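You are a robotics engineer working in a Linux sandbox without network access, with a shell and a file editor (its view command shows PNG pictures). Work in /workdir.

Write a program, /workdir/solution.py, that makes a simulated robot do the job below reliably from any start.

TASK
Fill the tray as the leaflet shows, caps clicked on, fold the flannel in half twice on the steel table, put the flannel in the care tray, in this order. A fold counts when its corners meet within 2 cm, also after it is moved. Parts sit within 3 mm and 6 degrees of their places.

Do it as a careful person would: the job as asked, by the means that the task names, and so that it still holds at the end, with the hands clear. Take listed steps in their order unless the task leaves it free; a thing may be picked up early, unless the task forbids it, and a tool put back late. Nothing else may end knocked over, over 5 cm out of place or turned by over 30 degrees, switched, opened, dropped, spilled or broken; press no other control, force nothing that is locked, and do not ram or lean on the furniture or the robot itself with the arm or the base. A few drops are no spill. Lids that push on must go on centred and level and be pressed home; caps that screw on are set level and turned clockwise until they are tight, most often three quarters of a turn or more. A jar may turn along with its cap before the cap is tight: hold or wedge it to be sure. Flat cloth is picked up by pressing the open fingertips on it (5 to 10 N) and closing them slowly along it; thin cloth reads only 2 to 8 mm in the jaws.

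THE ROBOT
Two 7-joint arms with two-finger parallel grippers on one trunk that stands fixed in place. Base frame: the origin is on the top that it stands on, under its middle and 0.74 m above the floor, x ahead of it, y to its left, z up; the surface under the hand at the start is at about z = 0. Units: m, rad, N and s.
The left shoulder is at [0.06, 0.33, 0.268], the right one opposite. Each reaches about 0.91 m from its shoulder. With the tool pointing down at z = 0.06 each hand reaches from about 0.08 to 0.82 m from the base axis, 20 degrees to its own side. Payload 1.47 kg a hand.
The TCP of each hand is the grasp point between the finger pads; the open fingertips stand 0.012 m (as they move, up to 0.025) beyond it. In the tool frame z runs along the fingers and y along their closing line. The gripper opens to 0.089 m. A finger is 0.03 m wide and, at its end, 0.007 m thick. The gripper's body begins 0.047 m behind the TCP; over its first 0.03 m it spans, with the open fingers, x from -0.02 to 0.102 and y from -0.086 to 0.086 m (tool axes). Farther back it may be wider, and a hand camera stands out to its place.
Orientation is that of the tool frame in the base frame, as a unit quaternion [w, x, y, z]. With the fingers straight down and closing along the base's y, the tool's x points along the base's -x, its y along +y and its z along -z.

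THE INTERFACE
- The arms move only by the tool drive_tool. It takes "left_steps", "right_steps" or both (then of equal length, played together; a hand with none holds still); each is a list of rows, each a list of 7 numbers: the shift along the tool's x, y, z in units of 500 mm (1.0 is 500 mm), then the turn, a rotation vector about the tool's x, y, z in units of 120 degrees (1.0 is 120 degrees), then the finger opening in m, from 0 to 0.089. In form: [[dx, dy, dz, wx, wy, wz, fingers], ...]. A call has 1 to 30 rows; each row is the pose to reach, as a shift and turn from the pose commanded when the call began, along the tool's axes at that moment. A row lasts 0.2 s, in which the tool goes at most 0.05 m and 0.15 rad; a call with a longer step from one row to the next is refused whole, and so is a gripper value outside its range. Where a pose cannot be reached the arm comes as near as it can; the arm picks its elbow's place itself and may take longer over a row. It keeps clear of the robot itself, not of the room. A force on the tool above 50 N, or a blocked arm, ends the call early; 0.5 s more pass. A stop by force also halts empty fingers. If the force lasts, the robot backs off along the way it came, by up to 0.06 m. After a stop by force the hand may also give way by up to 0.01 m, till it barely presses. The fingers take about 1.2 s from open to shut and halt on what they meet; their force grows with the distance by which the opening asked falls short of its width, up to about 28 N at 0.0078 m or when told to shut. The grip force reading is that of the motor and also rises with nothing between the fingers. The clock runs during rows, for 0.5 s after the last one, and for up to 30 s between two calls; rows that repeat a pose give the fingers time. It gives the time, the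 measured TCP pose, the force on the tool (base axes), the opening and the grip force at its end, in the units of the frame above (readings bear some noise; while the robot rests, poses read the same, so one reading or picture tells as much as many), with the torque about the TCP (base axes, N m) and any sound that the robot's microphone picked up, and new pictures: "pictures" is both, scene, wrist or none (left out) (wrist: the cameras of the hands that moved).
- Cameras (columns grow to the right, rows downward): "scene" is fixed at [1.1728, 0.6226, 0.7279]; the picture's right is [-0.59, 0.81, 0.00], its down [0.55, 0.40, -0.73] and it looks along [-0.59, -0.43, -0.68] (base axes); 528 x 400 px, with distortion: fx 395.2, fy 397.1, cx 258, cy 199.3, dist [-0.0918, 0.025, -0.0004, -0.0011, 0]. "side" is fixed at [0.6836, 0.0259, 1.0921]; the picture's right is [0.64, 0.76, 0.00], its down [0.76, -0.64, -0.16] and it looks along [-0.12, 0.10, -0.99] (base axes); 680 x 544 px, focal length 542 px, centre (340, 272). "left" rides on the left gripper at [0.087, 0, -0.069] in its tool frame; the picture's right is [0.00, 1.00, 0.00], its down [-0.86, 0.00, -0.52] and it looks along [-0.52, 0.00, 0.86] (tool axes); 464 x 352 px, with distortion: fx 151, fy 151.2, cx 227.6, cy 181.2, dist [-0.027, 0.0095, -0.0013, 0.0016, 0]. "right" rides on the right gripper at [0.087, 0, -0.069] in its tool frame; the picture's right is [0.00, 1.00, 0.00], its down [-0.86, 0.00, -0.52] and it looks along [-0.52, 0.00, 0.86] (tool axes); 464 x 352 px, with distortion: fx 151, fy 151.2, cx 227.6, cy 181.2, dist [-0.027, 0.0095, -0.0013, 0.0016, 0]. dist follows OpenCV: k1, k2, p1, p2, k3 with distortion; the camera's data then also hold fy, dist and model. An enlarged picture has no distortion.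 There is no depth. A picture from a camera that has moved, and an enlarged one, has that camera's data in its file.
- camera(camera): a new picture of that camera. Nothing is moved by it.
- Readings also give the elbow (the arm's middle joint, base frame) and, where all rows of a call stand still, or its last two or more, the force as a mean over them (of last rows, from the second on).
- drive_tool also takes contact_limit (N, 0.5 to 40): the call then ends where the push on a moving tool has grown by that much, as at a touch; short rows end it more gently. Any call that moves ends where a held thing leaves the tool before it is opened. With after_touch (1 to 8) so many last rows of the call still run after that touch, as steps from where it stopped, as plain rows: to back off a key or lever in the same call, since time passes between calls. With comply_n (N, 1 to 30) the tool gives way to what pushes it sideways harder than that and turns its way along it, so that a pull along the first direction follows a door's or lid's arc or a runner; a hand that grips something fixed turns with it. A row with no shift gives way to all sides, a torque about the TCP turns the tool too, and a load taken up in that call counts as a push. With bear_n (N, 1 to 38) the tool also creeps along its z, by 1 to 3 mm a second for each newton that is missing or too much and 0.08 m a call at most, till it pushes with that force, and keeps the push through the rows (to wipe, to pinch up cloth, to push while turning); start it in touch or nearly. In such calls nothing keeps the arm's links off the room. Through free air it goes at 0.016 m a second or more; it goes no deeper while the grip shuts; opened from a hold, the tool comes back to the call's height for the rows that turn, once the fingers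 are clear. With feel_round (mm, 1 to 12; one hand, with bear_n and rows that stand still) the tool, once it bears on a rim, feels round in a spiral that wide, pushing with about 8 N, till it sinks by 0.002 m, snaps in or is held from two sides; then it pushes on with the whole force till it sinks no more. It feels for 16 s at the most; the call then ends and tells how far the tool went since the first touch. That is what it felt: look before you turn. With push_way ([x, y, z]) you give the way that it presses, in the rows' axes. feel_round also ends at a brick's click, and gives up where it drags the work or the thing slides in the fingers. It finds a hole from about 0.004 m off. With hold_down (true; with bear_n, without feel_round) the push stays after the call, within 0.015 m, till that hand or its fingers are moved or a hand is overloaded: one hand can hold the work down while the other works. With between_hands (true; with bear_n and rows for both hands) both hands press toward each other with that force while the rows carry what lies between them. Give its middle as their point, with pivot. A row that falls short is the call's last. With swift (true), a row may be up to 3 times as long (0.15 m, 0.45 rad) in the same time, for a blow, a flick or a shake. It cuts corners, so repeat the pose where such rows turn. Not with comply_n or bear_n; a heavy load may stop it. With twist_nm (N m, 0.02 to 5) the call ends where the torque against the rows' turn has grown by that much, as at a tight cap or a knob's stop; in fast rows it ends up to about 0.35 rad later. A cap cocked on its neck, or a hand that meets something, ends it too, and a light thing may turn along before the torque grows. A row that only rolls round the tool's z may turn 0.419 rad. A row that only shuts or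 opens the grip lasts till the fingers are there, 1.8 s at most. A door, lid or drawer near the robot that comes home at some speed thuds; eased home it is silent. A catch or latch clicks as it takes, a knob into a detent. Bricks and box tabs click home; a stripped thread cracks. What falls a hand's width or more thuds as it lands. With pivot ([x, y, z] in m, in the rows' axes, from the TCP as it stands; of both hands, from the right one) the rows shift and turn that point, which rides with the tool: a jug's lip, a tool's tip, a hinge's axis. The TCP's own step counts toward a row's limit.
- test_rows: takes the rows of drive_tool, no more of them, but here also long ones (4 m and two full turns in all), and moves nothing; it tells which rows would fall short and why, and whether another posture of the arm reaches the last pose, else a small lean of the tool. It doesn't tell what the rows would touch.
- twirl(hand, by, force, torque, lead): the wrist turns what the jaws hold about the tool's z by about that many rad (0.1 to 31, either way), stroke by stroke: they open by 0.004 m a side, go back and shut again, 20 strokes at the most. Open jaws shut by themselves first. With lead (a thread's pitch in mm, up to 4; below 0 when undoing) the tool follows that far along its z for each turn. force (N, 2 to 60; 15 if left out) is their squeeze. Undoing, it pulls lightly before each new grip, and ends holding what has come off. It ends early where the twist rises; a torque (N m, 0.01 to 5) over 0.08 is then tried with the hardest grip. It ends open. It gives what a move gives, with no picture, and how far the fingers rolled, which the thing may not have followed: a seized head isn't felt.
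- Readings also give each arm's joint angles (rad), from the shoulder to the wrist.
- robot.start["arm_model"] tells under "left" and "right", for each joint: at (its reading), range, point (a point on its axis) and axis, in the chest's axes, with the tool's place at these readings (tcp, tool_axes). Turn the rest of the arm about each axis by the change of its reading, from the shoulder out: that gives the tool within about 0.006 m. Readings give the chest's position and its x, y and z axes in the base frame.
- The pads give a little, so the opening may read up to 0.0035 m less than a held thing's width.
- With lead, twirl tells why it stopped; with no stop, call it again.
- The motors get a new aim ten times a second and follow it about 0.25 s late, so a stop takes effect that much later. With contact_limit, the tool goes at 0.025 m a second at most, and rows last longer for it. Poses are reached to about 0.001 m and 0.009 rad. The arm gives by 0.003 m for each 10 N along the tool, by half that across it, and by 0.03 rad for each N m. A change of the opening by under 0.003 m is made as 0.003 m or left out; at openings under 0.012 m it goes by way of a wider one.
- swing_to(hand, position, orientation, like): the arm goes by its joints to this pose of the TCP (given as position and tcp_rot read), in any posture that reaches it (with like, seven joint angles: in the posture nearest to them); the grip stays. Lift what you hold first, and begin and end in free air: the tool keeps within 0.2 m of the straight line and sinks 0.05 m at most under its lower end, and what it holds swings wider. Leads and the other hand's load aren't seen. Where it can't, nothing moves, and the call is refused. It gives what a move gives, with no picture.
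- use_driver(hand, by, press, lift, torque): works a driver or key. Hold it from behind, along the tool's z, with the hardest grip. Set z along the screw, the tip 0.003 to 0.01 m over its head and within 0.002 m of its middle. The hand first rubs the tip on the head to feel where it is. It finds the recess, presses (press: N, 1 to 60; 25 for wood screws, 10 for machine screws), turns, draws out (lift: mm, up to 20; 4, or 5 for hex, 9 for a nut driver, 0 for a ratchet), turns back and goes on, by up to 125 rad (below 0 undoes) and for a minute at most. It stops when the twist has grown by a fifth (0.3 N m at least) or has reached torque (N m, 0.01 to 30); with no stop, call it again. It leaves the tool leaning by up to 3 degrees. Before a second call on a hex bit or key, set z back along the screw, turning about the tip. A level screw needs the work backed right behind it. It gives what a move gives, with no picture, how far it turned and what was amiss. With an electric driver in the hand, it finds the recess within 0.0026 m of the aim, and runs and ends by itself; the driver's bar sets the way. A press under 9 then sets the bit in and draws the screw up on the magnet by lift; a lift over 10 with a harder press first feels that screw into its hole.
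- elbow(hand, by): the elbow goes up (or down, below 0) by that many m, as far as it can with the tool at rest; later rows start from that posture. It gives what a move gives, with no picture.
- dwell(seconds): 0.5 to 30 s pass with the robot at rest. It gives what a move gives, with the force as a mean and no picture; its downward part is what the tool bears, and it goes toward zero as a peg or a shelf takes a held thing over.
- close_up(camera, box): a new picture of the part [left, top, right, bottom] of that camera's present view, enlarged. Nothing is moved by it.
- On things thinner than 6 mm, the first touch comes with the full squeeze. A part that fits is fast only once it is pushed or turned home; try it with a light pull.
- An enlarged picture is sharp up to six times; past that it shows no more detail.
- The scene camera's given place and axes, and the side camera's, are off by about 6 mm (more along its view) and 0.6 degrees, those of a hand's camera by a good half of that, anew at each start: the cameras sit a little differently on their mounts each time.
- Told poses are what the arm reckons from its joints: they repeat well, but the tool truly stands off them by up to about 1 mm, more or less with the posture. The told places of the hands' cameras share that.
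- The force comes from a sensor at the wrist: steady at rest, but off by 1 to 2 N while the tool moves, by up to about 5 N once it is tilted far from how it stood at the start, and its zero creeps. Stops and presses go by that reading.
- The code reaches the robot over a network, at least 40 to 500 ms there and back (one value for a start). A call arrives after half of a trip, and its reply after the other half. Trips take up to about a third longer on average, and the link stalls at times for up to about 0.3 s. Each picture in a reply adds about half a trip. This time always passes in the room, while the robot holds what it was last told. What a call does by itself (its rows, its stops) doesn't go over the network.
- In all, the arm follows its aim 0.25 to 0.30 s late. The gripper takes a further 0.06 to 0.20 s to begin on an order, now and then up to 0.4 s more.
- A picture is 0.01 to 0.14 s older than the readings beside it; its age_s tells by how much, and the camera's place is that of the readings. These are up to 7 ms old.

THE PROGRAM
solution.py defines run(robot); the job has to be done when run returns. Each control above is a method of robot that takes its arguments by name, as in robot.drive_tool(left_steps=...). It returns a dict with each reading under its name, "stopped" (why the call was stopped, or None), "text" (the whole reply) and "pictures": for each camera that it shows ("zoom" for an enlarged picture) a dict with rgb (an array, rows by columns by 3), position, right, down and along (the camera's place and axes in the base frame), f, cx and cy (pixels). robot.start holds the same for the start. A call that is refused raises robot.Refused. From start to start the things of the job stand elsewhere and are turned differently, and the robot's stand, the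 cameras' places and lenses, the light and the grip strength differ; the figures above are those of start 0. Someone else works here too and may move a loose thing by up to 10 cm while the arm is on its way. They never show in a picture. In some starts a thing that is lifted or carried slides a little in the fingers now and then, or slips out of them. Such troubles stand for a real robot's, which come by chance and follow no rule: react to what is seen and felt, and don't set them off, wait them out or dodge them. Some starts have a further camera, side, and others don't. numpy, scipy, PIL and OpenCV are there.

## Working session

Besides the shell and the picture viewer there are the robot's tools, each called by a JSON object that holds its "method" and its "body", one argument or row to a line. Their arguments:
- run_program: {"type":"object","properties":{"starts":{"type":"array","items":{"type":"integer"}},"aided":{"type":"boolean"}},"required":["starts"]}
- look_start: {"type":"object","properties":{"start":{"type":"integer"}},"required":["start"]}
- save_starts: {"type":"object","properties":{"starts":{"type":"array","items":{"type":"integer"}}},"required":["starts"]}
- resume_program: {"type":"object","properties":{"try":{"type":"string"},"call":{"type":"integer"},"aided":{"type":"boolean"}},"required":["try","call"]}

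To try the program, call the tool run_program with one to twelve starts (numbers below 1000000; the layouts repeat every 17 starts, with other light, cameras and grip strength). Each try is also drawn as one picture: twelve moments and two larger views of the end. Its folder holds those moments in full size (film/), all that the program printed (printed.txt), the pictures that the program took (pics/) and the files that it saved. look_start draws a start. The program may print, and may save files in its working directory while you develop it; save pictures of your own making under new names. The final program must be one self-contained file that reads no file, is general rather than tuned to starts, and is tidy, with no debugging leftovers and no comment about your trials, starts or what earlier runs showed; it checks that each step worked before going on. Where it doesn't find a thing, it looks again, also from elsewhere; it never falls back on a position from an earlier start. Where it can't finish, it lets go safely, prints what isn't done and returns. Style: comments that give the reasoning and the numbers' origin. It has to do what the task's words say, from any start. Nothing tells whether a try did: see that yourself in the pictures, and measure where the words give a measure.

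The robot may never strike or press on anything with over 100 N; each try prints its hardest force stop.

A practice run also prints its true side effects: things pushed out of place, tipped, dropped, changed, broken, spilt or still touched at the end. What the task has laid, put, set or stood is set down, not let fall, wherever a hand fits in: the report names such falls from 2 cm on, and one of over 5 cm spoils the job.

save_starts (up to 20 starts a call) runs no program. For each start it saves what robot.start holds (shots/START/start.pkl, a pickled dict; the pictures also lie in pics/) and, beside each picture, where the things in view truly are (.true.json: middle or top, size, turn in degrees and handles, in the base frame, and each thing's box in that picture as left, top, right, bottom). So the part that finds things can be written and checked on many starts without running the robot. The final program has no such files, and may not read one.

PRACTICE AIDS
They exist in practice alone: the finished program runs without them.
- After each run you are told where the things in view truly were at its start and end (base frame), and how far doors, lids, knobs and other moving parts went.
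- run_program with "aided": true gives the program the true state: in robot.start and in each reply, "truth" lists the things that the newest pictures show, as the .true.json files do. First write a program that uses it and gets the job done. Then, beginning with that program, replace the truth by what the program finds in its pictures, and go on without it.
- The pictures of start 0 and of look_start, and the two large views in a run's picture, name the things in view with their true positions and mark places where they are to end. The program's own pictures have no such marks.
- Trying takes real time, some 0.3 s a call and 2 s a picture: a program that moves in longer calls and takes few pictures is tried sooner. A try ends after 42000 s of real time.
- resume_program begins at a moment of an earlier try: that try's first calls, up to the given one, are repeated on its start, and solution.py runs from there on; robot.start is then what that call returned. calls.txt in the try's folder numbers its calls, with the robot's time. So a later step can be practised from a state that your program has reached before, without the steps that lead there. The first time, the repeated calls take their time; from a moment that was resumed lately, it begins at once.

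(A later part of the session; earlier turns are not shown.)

```bash
cd /workdir; wc -l w/src/*; nproc
```

```text
   138 w/src/a_head.py
   142 w/src/b_arms.py
   209 w/src/c_view.py
   197 w/src/d_things.py
   144 w/src/d_tscene.py
    94 w/src/e_pilot.py
   161 w/src/e_scout.py
   377 w/src/f_tray.py
   112 w/src/g_shape.py
   456 w/src/h_flannel.py
    28 w/src/z_run.py
  2058 total
2
```

```bash
cd /workdir/w/src; cat a_head.py b_arms.py
```

```text
"""Fill the care tray, cap the bottles, fold the flannel twice and lay it in the tray.

The leaflet shows each bottle in the socket that is ringed in its colour, and then
each cap on the bottle of its colour.  The left hand does that work and its camera
does the looking; the right hand joins in for the flannel.

A pose is [x, y, z, yaw, pitch, roll, opening].  Yaw is the heading of the hand's
camera side, and a positive pitch leans the fingers toward that side.  In a pose
that is asked for, KEEP leaves a value as it is.  Units are m, rad and N.
"""
from contextlib import suppress
from dataclasses import dataclass, field, replace
from functools import cached_property

import cv2
import numpy as np
from scipy.ndimage import gaussian_filter, label, maximum_filter
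from scipy.optimize import least_squares
from scipy.spatial import cKDTree
from scipy.spatial.distance import cdist
from scipy.spatial.transform import Rotation

rad = np.radians
KEEP = np.nan
UP = np.array([0.0, 0.0, 1.0])
FLAT = np.eye(3)[:2]
SQUARE = np.array([[-1.0, -1], [1, -1], [1, 1], [-1, 1]])

# The robot, from its description.
HANDS = ("left", "right")
SHOULDER = {"left": np.array([0.06, 0.33, 0.268]), "right": np.array([0.06, -0.33, 0.268])}
CAMERA_AT = np.array([0.087, 0.0, -0.069])
CAMERA_AXES = np.array([[0, 1, 0], [-0.8557, 0, -0.5174], [-0.5174, 0, 0.8557]])
WIDE = 0.089

# The tray, measured in its own frame: x runs along the row of sockets.
TRAY_HALF = np.array([0.125, 0.1375])
DECK_Z = 0.035  # with the rings on it
FLOOR_Z = 0.004
SEAT_Z = 0.012  # the bottom of a socket
ROW_Y = -0.109
BAY_Y = 0.0275
BAY_HALF = np.array([0.12, 0.105])
SOCKET_X = {"orange": -0.0940, "blue": -0.0483, "white": -0.0005, "yellow": 0.0513, "red": 0.0970}
RING_EDGES = (0.0008, 0.0041)  # a ring's inner and outer edge, beyond its bottle's radius

# The parts, measured in close pictures: a bottle's radius, height, neck radius and
# shoulder height, and its cap's radius and height.
SIZES = {
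    "orange": (0.015, 0.084, 0.009, 0.066, 0.015, 0.026),
    "blue": (0.013, 0.072, 0.007, 0.056, 0.013, 0.024),
    "white": (0.019, 0.052, 0.016, 0.044, 0.020, 0.016),
    "yellow": (0.017, 0.066, 0.013, 0.056, 0.017, 0.018),
    "red": (0.011, 0.076, 0.008, 0.064, 0.012, 0.020),
}

# Hue (middle, half width, in degrees) and least saturation of each colour.
HUES = {
    "red": (2, 12, 0.35),
    "orange": (24, 10, 0.40),
    "yellow": (50, 15, 0.40),
    "green": (115, 40, 0.14),
    "blue": (222, 16, 0.38),
}


class Trouble(Exception):
    """A step did not work."""


class Slip(Trouble):
    """What was held has left the fingers."""


class Refusal(Trouble):
    """The robot would not take a call, and nothing moved."""


def unit(vector):
    return vector / np.maximum(np.linalg.norm(vector, axis=-1, keepdims=True), 1e-12)


def way(angle):
    return np.stack([np.cos(angle), np.sin(angle)], -1)


def heading(vector):
    return np.arctan2(vector[1], vector[0])


def across(vector):
    """The vector turned a quarter to the left."""
    return np.stack([-vector[..., 1], vector[..., 0]], -1)


def nearest_turn(angle, near, period=2 * np.pi):
    """The angle, plus the multiple of period that brings it closest to near."""
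    return near + (angle - near + period / 2) % period - period / 2


def at_height(points, z):
    points = np.asarray(points, float)[..., :2]
    return np.concatenate([points, np.broadcast_to(z, points.shape[:-1])[..., None]], -1)


def grid(*axes):
    return np.stack(np.meshgrid(*axes, indexing="ij"), -1).reshape(-1, len(axes))


def span(reach, step):
    count = int(round(reach / step))
    return np.arange(-count, count + 1) * step


def largest_patch(mask, size):
    """The largest patch of a mask, without what is thinner than this many cells."""
    patches, _ = label(cv2.morphologyEx(mask.astype(np.uint8), cv2.MORPH_OPEN, np.ones((size, size), np.uint8)))
    return patches == 1 + np.bincount(patches.ravel(), minlength=2)[1:].argmax()


def best(options):
    """Of (score, thing) pairs, the pair with the highest score."""
    return max(options, key=lambda option: option[0])


def tool_axes(yaw, pitch=0.0, roll=0.0):
    down = Rotation.from_euler("z", yaw).as_matrix() * [1, -1, -1]
    return down @ Rotation.from_euler("YX", [pitch, roll]).as_matrix()


def azimuth(hand, point):
    return heading(np.asarray(point)[:2] - SHOULDER[hand][:2])


def tip_length(opening):
    """How far the fingertips stand beyond the TCP; they swing forward as they shut."""
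    return np.interp(opening, [0, 0.03, 0.05, 0.07, WIDE], [0.025, 0.0248, 0.0227, 0.0185, 0.012])


# ---------------------------------------------------------------- moving


class Arms:
    """The robot's controls, with poses in the base frame and the newest readings."""

    def __init__(self, robot):
        self.robot = robot
        self.now = dict(robot.start)
        self.heard = []
        self.opening = {hand: min(WIDE, robot.start[hand + "_width"]) for hand in HANDS}

    def call(self, control, **arguments):
        try:
            reply = getattr(self.robot, control)(**arguments)
        except self.robot.Refused as refusal:
            raise Refusal(refusal) from None
        self.now.update(reply)
        self.heard += reply.get("heard", "").replace(",", " ").split()
        return reply

    def position(self, hand):
        return np.array(self.now[hand + "_position"], float)

    def axes(self, hand):
        return Rotation.from_quat(np.roll(self.now[hand + "_tcp_rot"], -1)).as_matrix()

    def joints(self, hand):
        return np.array(self.now[hand + "_joint angles"], float)

    def width(self, hand):
        return self.now[hand + "_width"]

    def pose(self, hand):
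        """The present pose, with the yaw unwound as the last joint has it."""
        axes, position = self.axes(hand), self.position(hand)
        wound = azimuth(hand, position) + self.joints(hand)[6] * (1 if hand == "left" else -1)
        yaw = nearest_turn(np.arctan2(axes[0, 1], -axes[1, 1]), wound)
        pitch, roll, _ = Rotation.from_matrix(tool_axes(yaw).T @ axes).as_euler("YXZ")
        return np.array([*position, yaw, pitch, roll, self.opening[hand]])

    def rows(self, paths, step):
        """Each hand's list of poses, cut into rows along straight lines and in step."""
        rows = {hand: [self.pose(hand)] for hand in paths}
        for goals in zip(*paths.values()):
            legs = [np.nan_to_num(np.array(goal, float) - rows[hand][-1]) for hand, goal in zip(paths, goals)]
            need = max(max(np.linalg.norm(leg[:3]) / step, np.abs(leg[3:6]).sum() / 0.14) for leg in legs)
            count = max(1, int(np.ceil(need)))
            for hand, leg in zip(paths, legs):
                rows[hand] += list(rows[hand][-1] + np.outer(np.arange(1, count + 1) / count, leg))
        return {hand: np.array(poses[1:]) for hand, poses in rows.items()}

    def move(self, paths, step=0.045, **options):
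        """Take each hand through its poses.  Only a contact_limit may end that early."""
        rows = self.rows(paths, step)
        while True:
            # A call has 30 rows at most, and its turn must stay under half a circle.
            count = min(30, *(np.sum(np.cumprod(np.abs(poses[:, 3] - self.pose(hand)[3]) < 2.7))
                              for hand, poses in rows.items()))
            steps = {hand + "_steps": self.steps(hand, poses[:count]) for hand, poses in rows.items()}
            aims = {hand: poses[count - 1] for hand, poses in rows.items()}
            reply = self.call("drive_tool", **steps, **options)
            for hand, poses in rows.items():
                self.opening[hand] = aims[hand][6]
                rows[hand] = poses[count:]
            if reply["stopped"] and "contact_limit" not in options:
                raise (Slip if "left the tool" in reply["stopped"] else Trouble)(reply["stopped"])
            if "out of reach" in reply["text"] and not self.arrived(aims):
                raise Trouble("the arm does not get there")
            if reply["stopped"] or not len(rows[hand]):
                return reply

    def arrived(self, aims):
        return all(np.linalg.norm(self.position(hand) - pose[:3]) < 0.004
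                   and np.trace(self.axes(hand).T @ tool_axes(*pose[3:6])) > 1 + 2 * np.cos(0.04) for hand, pose in aims.items())

    def steps(self, hand, poses):
        """Poses as the rows of drive_tool: shifts in 0.5 m and turns in 120 degrees."""
        position, axes = self.position(hand), self.axes(hand)
        return [np.r_[(pose[:3] - position) @ axes / 0.5,
                      Rotation.from_matrix(axes.T @ tool_axes(*pose[3:6])).as_rotvec() / rad(120),
                      np.clip(pose[6], 0, WIDE)].tolist() for pose in poses]

    def to(self, hand, xy=(KEEP, KEEP), z=KEEP, yaw=KEEP, pitch=KEEP, roll=KEEP, opening=KEEP, **options):
        return self.move({hand: [[*xy[:2], z, yaw, pitch, roll, opening]]}, **options)

    def fingers(self, hands, opening):
        for hand in hands:
            self.opening[hand] = opening
        return self.call("drive_tool", **{hand + "_steps": [[0, 0, 0, 0, 0, 0, opening]] for hand in hands})

    def links(self, hand, joints):
        """The TCP, the tool's axes and each joint's point and axis, by the robot's arm model."""
        model = self.robot.start["arm_model"][hand]
        turn, shift = np.eye(3), np.array(self.robot.start["chest position"], float)
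        points, axes = np.array(model["point"]), unit(np.array(model["axis"]))
        for i, angle in enumerate(joints - model["at"]):
            own = turn @ cv2.Rodrigues(axes[i] * angle)[0]
            shift = shift + (turn - own) @ points[i]
            turn = own
            points[i], axes[i] = turn @ points[i] + shift, turn @ axes[i]
        return turn @ model["tcp"] + shift, turn @ np.array(model["tool_axes"]).T, points, axes

    def solve(self, hand, joints, pose, free=slice(None), rounds=2):
        """The joint angles for a pose, by the least change of the free joints."""
        joints = np.array(joints)
        for _ in range(rounds):
            position, turned, points, axes = self.links(hand, joints)
            miss = np.r_[pose[:3] - position, cv2.Rodrigues(tool_axes(*pose[3:6]) @ turned.T)[0].ravel()]
            rates = np.c_[np.cross(axes, position - points), axes][free].T
            change = rates.T @ np.linalg.solve(rates @ rates.T + 1e-4 * np.eye(6), miss)
            joints[free] += change / max(1.0, np.abs(change).max() / 0.4)
        return joints

    def foresee(self, hand, joints, path):
        """The joint angles along a path: the robot, too, changes its joints as little as it can."""
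        course = [joints]
        for pose in self.rows({hand: path}, 0.045)[hand]:
            course.append(self.solve(hand, course[-1], pose))
        return course

    def twisted(self, hand, pose, twist):
        """Joint angles for a pose, elbow up, with the upper arm twisted by this much."""
        toward, side = azimuth(hand, pose), 1 if hand == "left" else -1
        joints = np.array([-side * toward, 0.3, 0, 1.8, 0, 1.0, side * (pose[3] - toward)])
        for share in (0, 0.5, 1):
            joints[2] = share * twist
            joints = self.solve(hand, joints, pose, [0, 1, 3, 4, 5, 6], 8)
        return joints

    def swing(self, hand, joints):
        """Change to this posture with the tool where it is; tells whether the robot did."""
        try:
            reply = self.call("swing_to", hand=hand, position=self.now[hand + "_position"],
                              orientation=self.now[hand + "_tcp_rot"], like=joints.tolist())
        except Refusal:
            return False
        if reply["stopped"]:
            raise Trouble(reply["stopped"])
        return True
```

```bash
cd /workdir/w/src; cat c_view.py d_things.py
```

```text
# ---------------------------------------------------------------- pictures


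class View:
    """A hand camera's picture with its geometry.

    tool is the TCP, the tool's axes and the opening when it was taken; mount is the
    shift and the turn (tool axes) by which the camera truly sits off its told place.
    """

    def __init__(self, picture, tool, mount):
        self.picture, self.tool = picture, tool
        self.rgb = np.asarray(picture["rgb"], np.float32)
        self.size = np.array(self.rgb.shape[1::-1])
        self.focal = np.array([picture["f"], picture.get("fy", picture["f"])])
        self.centre = np.array([picture["cx"], picture["cy"]])
        self.gradients = {}
        self.set_mount(mount)

    def set_mount(self, mount):
        axes = self.tool[1]
        turn = Rotation.from_rotvec(axes @ mount[3:]).as_matrix()
        self.eye = self.picture["position"] + axes @ mount[:3]
        self.frame = turn @ np.array([self.picture[name] for name in ("right", "down", "along")]).T

    def project(self, points):
        seen = (points - self.eye) @ self.frame
        flat = seen[..., :2] / np.maximum(seen[..., 2:], 1e-3)
        if self.picture.get("dist") is not None:
            k1, k2, p1, p2, _ = self.picture["dist"]
            square = np.sum(flat ** 2, -1, keepdims=True)
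            flat = flat * (1 + k1 * square + k2 * square ** 2 + 2 * (flat @ [p2, p1])[..., None]) + square * [p2, p1]
        return flat * self.focal + self.centre

    def pixel(self, point):
        """The size of one pixel at this point."""
        return max((point - self.eye) @ self.frame[:, 2], 0.03) / self.focal[0]

    def sample(self, image, points):
        """The image's values where these points show, and zero outside it."""
        where = self.project(points).astype(np.float32)
        rows = where.reshape(-1, where.shape[-2], 2)
        parts = [cv2.remap(image, rows[i:i + 30000], None, cv2.INTER_LINEAR) for i in range(0, len(rows), 30000)]
        return np.concatenate(parts).reshape(where.shape[:-1] + image.shape[2:])

    def shows(self, points):
        """Which points are in the picture and not behind the gripper."""
        where = self.project(points)
        position, axes, opening = self.tool
        eye, rays = (self.eye - position) @ axes, (points - self.eye) @ axes
        # The gripper's body cuts off the view 65 degrees from the fingers' way.
        free = np.all((where > 2) & (where < self.size - 3), -1) & (rays[..., 2] > -0.47 * rays[..., 0])
        for side in (-0.016, 0.0, 0.016):
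            share = (side - eye[0]) / np.minimum(rays[..., 0], -1e-6)
            out = np.abs(eye[1] + share * rays[..., 1]) - opening / 2
            back = tip_length(opening) + 0.002 - eye[2] - share * rays[..., 2]
            free &= (share > 1) | (back < 0) | (out < -0.0015) | (out > 0.012 + 0.7 * back)
        return free

    @cached_property
    def hsv(self):
        return cv2.split(cv2.cvtColor(cv2.GaussianBlur(self.rgb, (0, 0), 0.7) / 255, cv2.COLOR_RGB2HSV))

    @cached_property
    def colours(self):
        """For each colour, how well each pixel fits it, from 0 to 1."""
        hue, saturation, value = self.hsv
        lit = np.clip((value - 0.05) / 0.05, 0, 1)
        maps = {}
        for name, (middle, half, least) in HUES.items():
            off = np.abs((hue - middle + 180) % 360 - 180)
            maps[name] = np.clip((half - off) / 4 + 0.5, 0, 1) * np.clip((saturation / least - 1) * 3 + 0.5, 0, 1) * lit
        # Warm light tints white, and the steel is a darker white.
        maps["white"] = np.clip((0.4 - saturation) / 0.1, 0, 1) * value
        return maps

    @cached_property
    def tones(self):
        """Two mixes of the colours' logarithms: how teal a pixel is, and how much greener than blue."""
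        red, green, blue = cv2.split(np.log(cv2.GaussianBlur(self.rgb, (0, 0), 0.7) + 8))
        # This one is the same all over the steel, in warm light and in cool shade.
        teal = green - 0.65 * red - 0.35 * blue
        return teal - np.median(np.append(teal[np.abs(teal) < 0.12], 0)), green - blue

    def cloth(self, tray_tone):
        """How well each pixel fits the flannel, from 0 to 1."""
        # The flannel is 0.45 teal and its sheen 0.12.  The tray is 0.22 teal, but 0.21 greener than the flannel.
        teal, greener = self.tones[0], self.tones[1] - tray_tone
        return np.clip(teal / 0.2, 0, 1) * (greener < np.interp(teal, [0.27, 0.4], [-0.11, 0])) * (greener > -0.5)

    def edges(self, blur):
        """The colour gradient's outer product (xx, xy, yy); roots even out light and shade."""
        if blur not in self.gradients:
            soft = cv2.GaussianBlur(np.sqrt(self.rgb / 255), (0, 0), blur)
            dx, dy = (cv2.Sobel(soft, cv2.CV_32F, *order, scale=blur / 3.2) for order in ((1, 0), (0, 1)))
            self.gradients[blur] = np.dstack([(a * b).sum(2) for a, b in ((dx, dx), (dx, dy), (dy, dy))])
        return self.gradients[blur]

    def match(self, outline, moves=0.0, leeway=0.0):
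        """How well each point of an outline (points, tangents), so moved, lies on an edge: 0 to 1."""
        points, tangents = outline
        x, y = unit(self.project(points + 1e-3 * tangents) - self.project(points)).astype(np.float32).T
        # The outlines themselves are true to about 0.5 mm.
        edges = self.edges(max(1, round(0.7 * max(leeway, 0.0005) / self.pixel(points.mean(0)))))
        xx, xy, yy = np.moveaxis(self.sample(edges, points + moves), -1, 0)
        along = np.maximum(x * x * xx + 2 * x * y * xy + y * y * yy, 0)
        over = np.sqrt(np.maximum(xx + yy - along, 0))
        # An edge of 0.15 counts half, so one bright edge cannot outweigh many faint ones.
        return np.maximum(over - np.sqrt(along), 0) / (over + 0.15)


def circle(centre, radius, axis=UP):
    """Points 2 mm apart on a circle, and its tangents there."""
    first = unit(np.cross(axis, [0.6, 0.8, 0] if abs(axis[2]) > 0.5 else UP))
    angles = np.linspace(0, 2 * np.pi, int(np.pi * radius / 0.001) + 1)[1:]
    spokes = way(angles) @ np.array([first, np.cross(axis, first)])
    return centre + radius * spokes, np.cross(axis, spokes)


def line(start, end, step=0.002):
    """Points along a line, and its direction at each."""
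    points = np.linspace(start, end, int(np.linalg.norm(end - start) / step) + 2)[1:-1]
    return points, unit(end - start) + 0 * points


def polygon(corners, step):
    return joined([line(a, b, step) for a, b in zip(corners, np.roll(corners, -1, 0))])


def joined(outlines):
    return tuple(np.concatenate(arrays) for arrays in zip(*outlines))


def hidden(points, eye, screens):
    """Which points have one of the screens (things that can tell what they hold) before them."""
    rays = points[:, None] + unit(eye - points)[:, None] * np.geomspace(0.001, 0.12, 30)[:, None]
    return np.any([np.zeros(len(points), bool), *(screen.holds(rays).any(1) for screen in screens)], 0)


def sight(view, outline, screens=()):
    """A view with the part of an outline that it shows."""
    seen = view.shows(outline[0])
    seen[seen] = ~hidden(outline[0][seen], view.eye, screens)
    return view, (outline[0][seen], outline[1][seen])


def fit(sights, reach, shifts=FLAT, turns=(), pivot=0.0, lever=1.0, finest=0.0):
    """Lay outlines on the edges in their views, from coarse to fine.

    They move together along the shifts and round the turns (axes through the pivot), by
    about reach; a turn counts as the way it makes at the lever.  Gives the shift, the
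    turn as a rotation vector, and the match of every point.
    """
    sights = [(view, outline) for view, outline in sights if len(outline[0])]
    if not sights:
        return np.zeros(3), np.zeros(3), np.zeros(1)
    fields = [np.array([shift + 0 * points for shift in shifts]
                       + [np.cross(axis, points - pivot) / lever for axis in turns]) for _, (points, _) in sights]
    pixel = min(view.pixel(points.mean(0)) for view, (points, _) in sights)
    best = np.zeros(len(shifts) + len(turns))
    step = max(reach / {2: 12, 3: 6}.get(len(best), 2), min(pixel, reach / 2), finest)
    while True:
        trials = best + grid(*[span(reach, step)] * len(best))
        matches = np.hstack([view.match(outline, np.tensordot(trials, field, 1), step)
                             for (view, outline), field in zip(sights, fields)])
        index = matches.sum(1).argmax()
        best = trials[index]
        if step <= max(0.3 * pixel, finest):
            turn = best[len(shifts):] @ np.reshape(turns, (-1, 3)) / lever
            return best[:len(shifts)] @ np.array(shifts), turn, matches[index]
        reach, step = step, step / 2


class Eyes:
    """The left hand's camera."""

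    def __init__(self, arms):
        self.arms = arms
        self.mount = np.zeros(6)

    def view(self, picture):
        arms = self.arms
        return View(picture, (arms.position("left"), arms.axes("left"), arms.width("left")), self.mount)

    def whole(self):
        return self.view(self.arms.call("camera", camera="left")["pictures"]["left"])

    def enlarged(self, box):
        box = np.round(box).astype(int).tolist()
        return self.view(self.arms.call("close_up", camera="left", box=box)["pictures"]["zoom"])

    def expected(self):
        """The geometry of a picture taken now, without taking one."""
        position, axes = self.arms.position("left"), self.arms.axes("left")
        right, down, along = CAMERA_AXES @ axes.T
        return self.view(dict(self.arms.robot.start["pictures"]["left"], position=position + axes @ CAMERA_AT,
                              right=right, down=down, along=along))

    def close(self, points, margin):
        """An enlarged picture that holds these points, with a margin round them."""
        view, points = self.expected(), np.atleast_2d(points)
        where = view.project(np.concatenate([points + margin * side for side in np.r_[view.frame.T, -view.frame.T]]))
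        low, high = np.clip(where.min(0), 0, view.size), np.clip(where.max(0), 0, view.size)
        # More than six times shows no more detail.
        half = np.clip(np.max((high - low) / view.size), 1 / 6, 1) * view.size / 2
        middle = np.clip((low + high) / 2, half, view.size - half)
        return self.enlarged(np.r_[middle - half, middle + half])


# ---------------------------------------------------------------- the things on the table


@dataclass(frozen=True, eq=False)
class Part:
    """A bottle or a cap.  base is the middle of the end that is meant to be down."""
    colour: str
    kind: str
    base: np.ndarray = field(default_factory=lambda: np.zeros(3))
    axis: np.ndarray = field(default_factory=lambda: UP)

    def __str__(self):
        return f"{self.colour} {self.kind}"

    @property
    def radius(self):
        return SIZES[self.colour][0 if self.kind == "bottle" else 4]

    @property
    def height(self):
        return SIZES[self.colour][1 if self.kind == "bottle" else 5]

    @property
    def top(self):
        return self.base + self.height * self.axis

    @property
    def middle(self):
        return self.base + self.height / 2 * self.axis

    @property
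    def upright(self):
        return self.axis[2] > np.cos(rad(20))

    @cached_property
    def rims(self):
        """Radius and height of each circle that shows as an edge, from the base up."""
        r, high, (neck, shoulder) = self.radius, self.height, SIZES[self.colour][2:4]
        if self.kind == "cap":
            return np.array([(neck + 0.0006, 0), (r, 0.0014), (r - 0.0002, high - 0.0002)])
        band = [] if self.colour == "white" else [(r, shoulder - 0.0266), (r, shoulder - 0.0066)]
        return np.array([(r, 0.001), *band, (r, shoulder - 0.0008), (neck, shoulder - 0.0003),
                         (neck, high - 0.0014), (neck - 0.0012, high - 0.0002)])

    def own(self, points):
        """How far the points lie out from its axis, and up along it."""
        along = (points - self.base) @ self.axis
        return np.linalg.norm(points - self.base - along[..., None] * self.axis, axis=-1), along

    def holds(self, points):
        out, along = self.own(points)
        return out < np.interp(along + 0.0002, self.rims[:, 1], self.rims[:, 0], 0, 0) - 0.0003

    def distance(self, points):
        out, along = self.own(points)
        return np.maximum(out - self.radius, np.abs(along - self.height / 2) - self.height / 2)

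    def overlaps(self, other):
        core = np.linspace(self.base, self.top, 7)[1:-1]
        return other.distance(core).min() < 0.004

    def sight(self, view, screens=()):
        """Its rims and side lines that show in a view, past itself and the screens."""
        lines = [circle(self.base + z * self.axis, r, self.axis) for r, z in self.rims]
        toward = np.cross(self.axis, np.cross(view.eye - self.base, self.axis))
        for (r, low), (upper, high) in zip(self.rims, self.rims[1:]):
            grazing = r / max(np.linalg.norm(toward), 1e-6)
            if abs(r - upper) < 0.0005 and grazing < 1:
                for side in (-1, 1):
                    spoke = grazing * unit(toward) + side * np.sqrt(1 - grazing ** 2) * np.cross(self.axis, unit(toward))
                    lines.append(line(*(self.base + r * spoke + z * self.axis for z in (low, high))))
        return sight(view, joined(lines), [self, *screens])

    def moved(self, shift, turn=np.zeros(3)):
        axis = Rotation.from_rotvec(turn).apply(self.axis)
        return replace(self, base=self.middle + shift - self.height / 2 * axis, axis=axis)

    def flipped(self):
        return replace(self, base=self.top, axis=-self.axis)

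    def fitted(self, views, reach, screens=(), shifts=FLAT, turns=(), finest=0.0):
        """The match of every outline point, and itself as laid on the edges in these views."""
        shift, turn, match = fit([self.sight(view, screens) for view in views], reach, shifts, turns,
                                 self.middle, max(self.height / 2, 0.02), finest)
        return match, self.moved(shift, turn)

    def slid(self, view, reach, screens, axes):
        """The mean match, and itself as it is seen to have slid and tipped between pads with these axes."""
        options = []
        for tilt in span(rad(24), rad(4)):
            _, guess = self.moved(0, tilt * axes[:, 1]).fitted([view], reach, screens, axes.T[::2])
            match, guess = guess.fitted([view], 0.001, screens, axes.T)
            # One view tells tilt and depth poorly, so a big change has to match clearly better.
            trust = 1 - 0.3 * abs(tilt) - np.linalg.norm(guess.middle - self.middle) / 0.1
            options.append((trust * match.mean(), match.mean(), guess))
        return best(options)[1:]

    def tint(self, views, screens=()):
        """How much of what should show in its colour does."""
        r, (neck, shoulder) = self.radius, SIZES[self.colour][2:4]
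        bands = ([(r, 0.008), (r, 0.02), ((r + neck) / 2, shoulder)] if self.kind == "bottle"
                 else [(r, self.height / 2), (0.6 * r, self.height)])
        skin = joined([circle(self.base + z * self.axis, radius, self.axis) for radius, z in bands])
        shown = [sight(view, skin, [self, *screens])[1][0] for view in views]
        values = [view.sample(view.colours[self.colour], points) for view, points in zip(views, shown) if len(points)]
        return np.concatenate(values).mean() if values else 0.0


@dataclass
class Frame:
    """A place on the table with a heading."""
    xy: np.ndarray
    yaw: float

    def to_base(self, points):
        points = np.array(points, float)
        points[..., :2] = self.xy + points[..., :1] * way(self.yaw) + points[..., 1:2] * across(way(self.yaw))
        return points

    def to_own(self, points):
        points = np.array(points, float)
        points[..., :2] = (points[..., :2] - self.xy) @ np.array([way(self.yaw), across(way(self.yaw))]).T
        return points

    def fitted(self, sights, reach, lever, finest=0.0):
        """The mean match, and itself as shifted and turned till the outlines lie on the edges."""
        shift, turn, match = fit(sights, reach, FLAT, [UP], at_height(self.xy, 0), lever, finest)
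        return match.mean(), replace(self, xy=self.xy + shift[:2], yaw=self.yaw + turn[2])


class Tray(Frame):
    def socket(self, colour, z=DECK_Z):
        return self.to_base([SOCKET_X[colour], ROW_Y, z])

    def ring(self, colour):
        return joined([circle(self.socket(colour), SIZES[colour][0] + edge) for edge in RING_EDGES])

    def outline(self):
        rims = [polygon(self.to_base(at_height(corners, DECK_Z)), 0.008)
                for corners in (SQUARE * TRAY_HALF, SQUARE * BAY_HALF + [0, BAY_Y])]
        return joined(rims + [tuple(array[::3] for array in self.ring(colour)) for colour in SOCKET_X])

    def distance(self, points):
        """The gap to its walls, or four times the gap to what is level, which may come closer."""
        own = self.to_own(points)
        outside = np.maximum(np.max(np.abs(own[..., :2]) - TRAY_HALF, -1), 4 * (own[..., 2] - DECK_Z))
        in_bay = np.minimum(np.min(BAY_HALF - np.abs(own[..., :2] - [0, BAY_Y]), -1), 4 * (own[..., 2] - FLOOR_Z))
        return np.maximum(outside, in_bay)

    def holds(self, points):
        return self.distance(points) < -0.0003


class Leaflet(Frame):
    """An A3 board that leans back on a prop; its frame is at the middle of its foot."""
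    HALF, LENGTH = 0.21, 0.297
    SLOPE = unit(np.array([0, 0.134, 0.265]))

    def face(self, x, up):
        return self.to_base(np.multiply.outer(x, [1, 0, 0]) + np.multiply.outer(up, self.SLOPE))

    def outline(self, step):
        return polygon(self.face(SQUARE[:, 0] * self.HALF, (SQUARE[:, 1] > 0) * self.LENGTH), step)

    def distance(self, points):
        own = self.to_own(points)
        nearest = self.face(np.clip(own[..., 0], -self.HALF, self.HALF), np.clip(own @ self.SLOPE, 0, self.LENGTH))
        return np.linalg.norm(points - nearest, axis=-1)


def hand_points(opening):
    """Points on the underside of the gripper and its camera, in the tool frame."""
    tip, inner = tip_length(opening), opening / 2
    # A finger is 0.007 thick at its end and thickens in two steps toward its knuckle.
    finger = np.concatenate([grid(span(0.016, 0.008), np.linspace(inner, inner + thick, 3), [z])
                             for z, thick in ((tip, 0.008), (tip - 0.012, 0.016), (tip - 0.04, 0.03))])
    return np.concatenate([finger, finger * [1, -1, 1],
                           grid(span(0.02, 0.02), span(0.086, 0.0143), [-0.047]),
                           grid(np.linspace(0.06, 0.105, 4), span(0.025, 0.0125), [-0.047]),
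                           grid(np.linspace(-0.045, 0.06, 6), span(0.075, 0.025), [-0.077, -0.15]),
                           grid(span(0.045, 0.045), span(0.045, 0.045), [-0.11, -0.19, -0.23, -0.27])])


def reachable(hand, position, axes):
    """Whether the arm has this pose with both its elbow and its wrist well bent."""
    # The wrist bends 0.247 behind the TCP and 0.076 aside; the links to it are 0.298 and 0.351 long.
    wrist = position - 0.247 * axes[:, 2] - SHOULDER[hand]
    wrist -= 0.076 * unit(wrist - (wrist @ axes[:, 2]) * axes[:, 2])
    length = np.linalg.norm(wrist)
    if not 0.135 < length < 0.625:
        return False
    # The forearm's axis lies 0.22 rad steeper than its link.
    slope = np.arcsin(wrist[2] / length) - np.arccos((length ** 2 + 0.351 ** 2 - 0.298 ** 2) / (0.702 * length)) - 0.22
    forearm = np.append(np.cos(slope) * unit(wrist[:2]), np.sin(slope))
    return forearm @ axes[:, 2] < np.cos(0.35)
```

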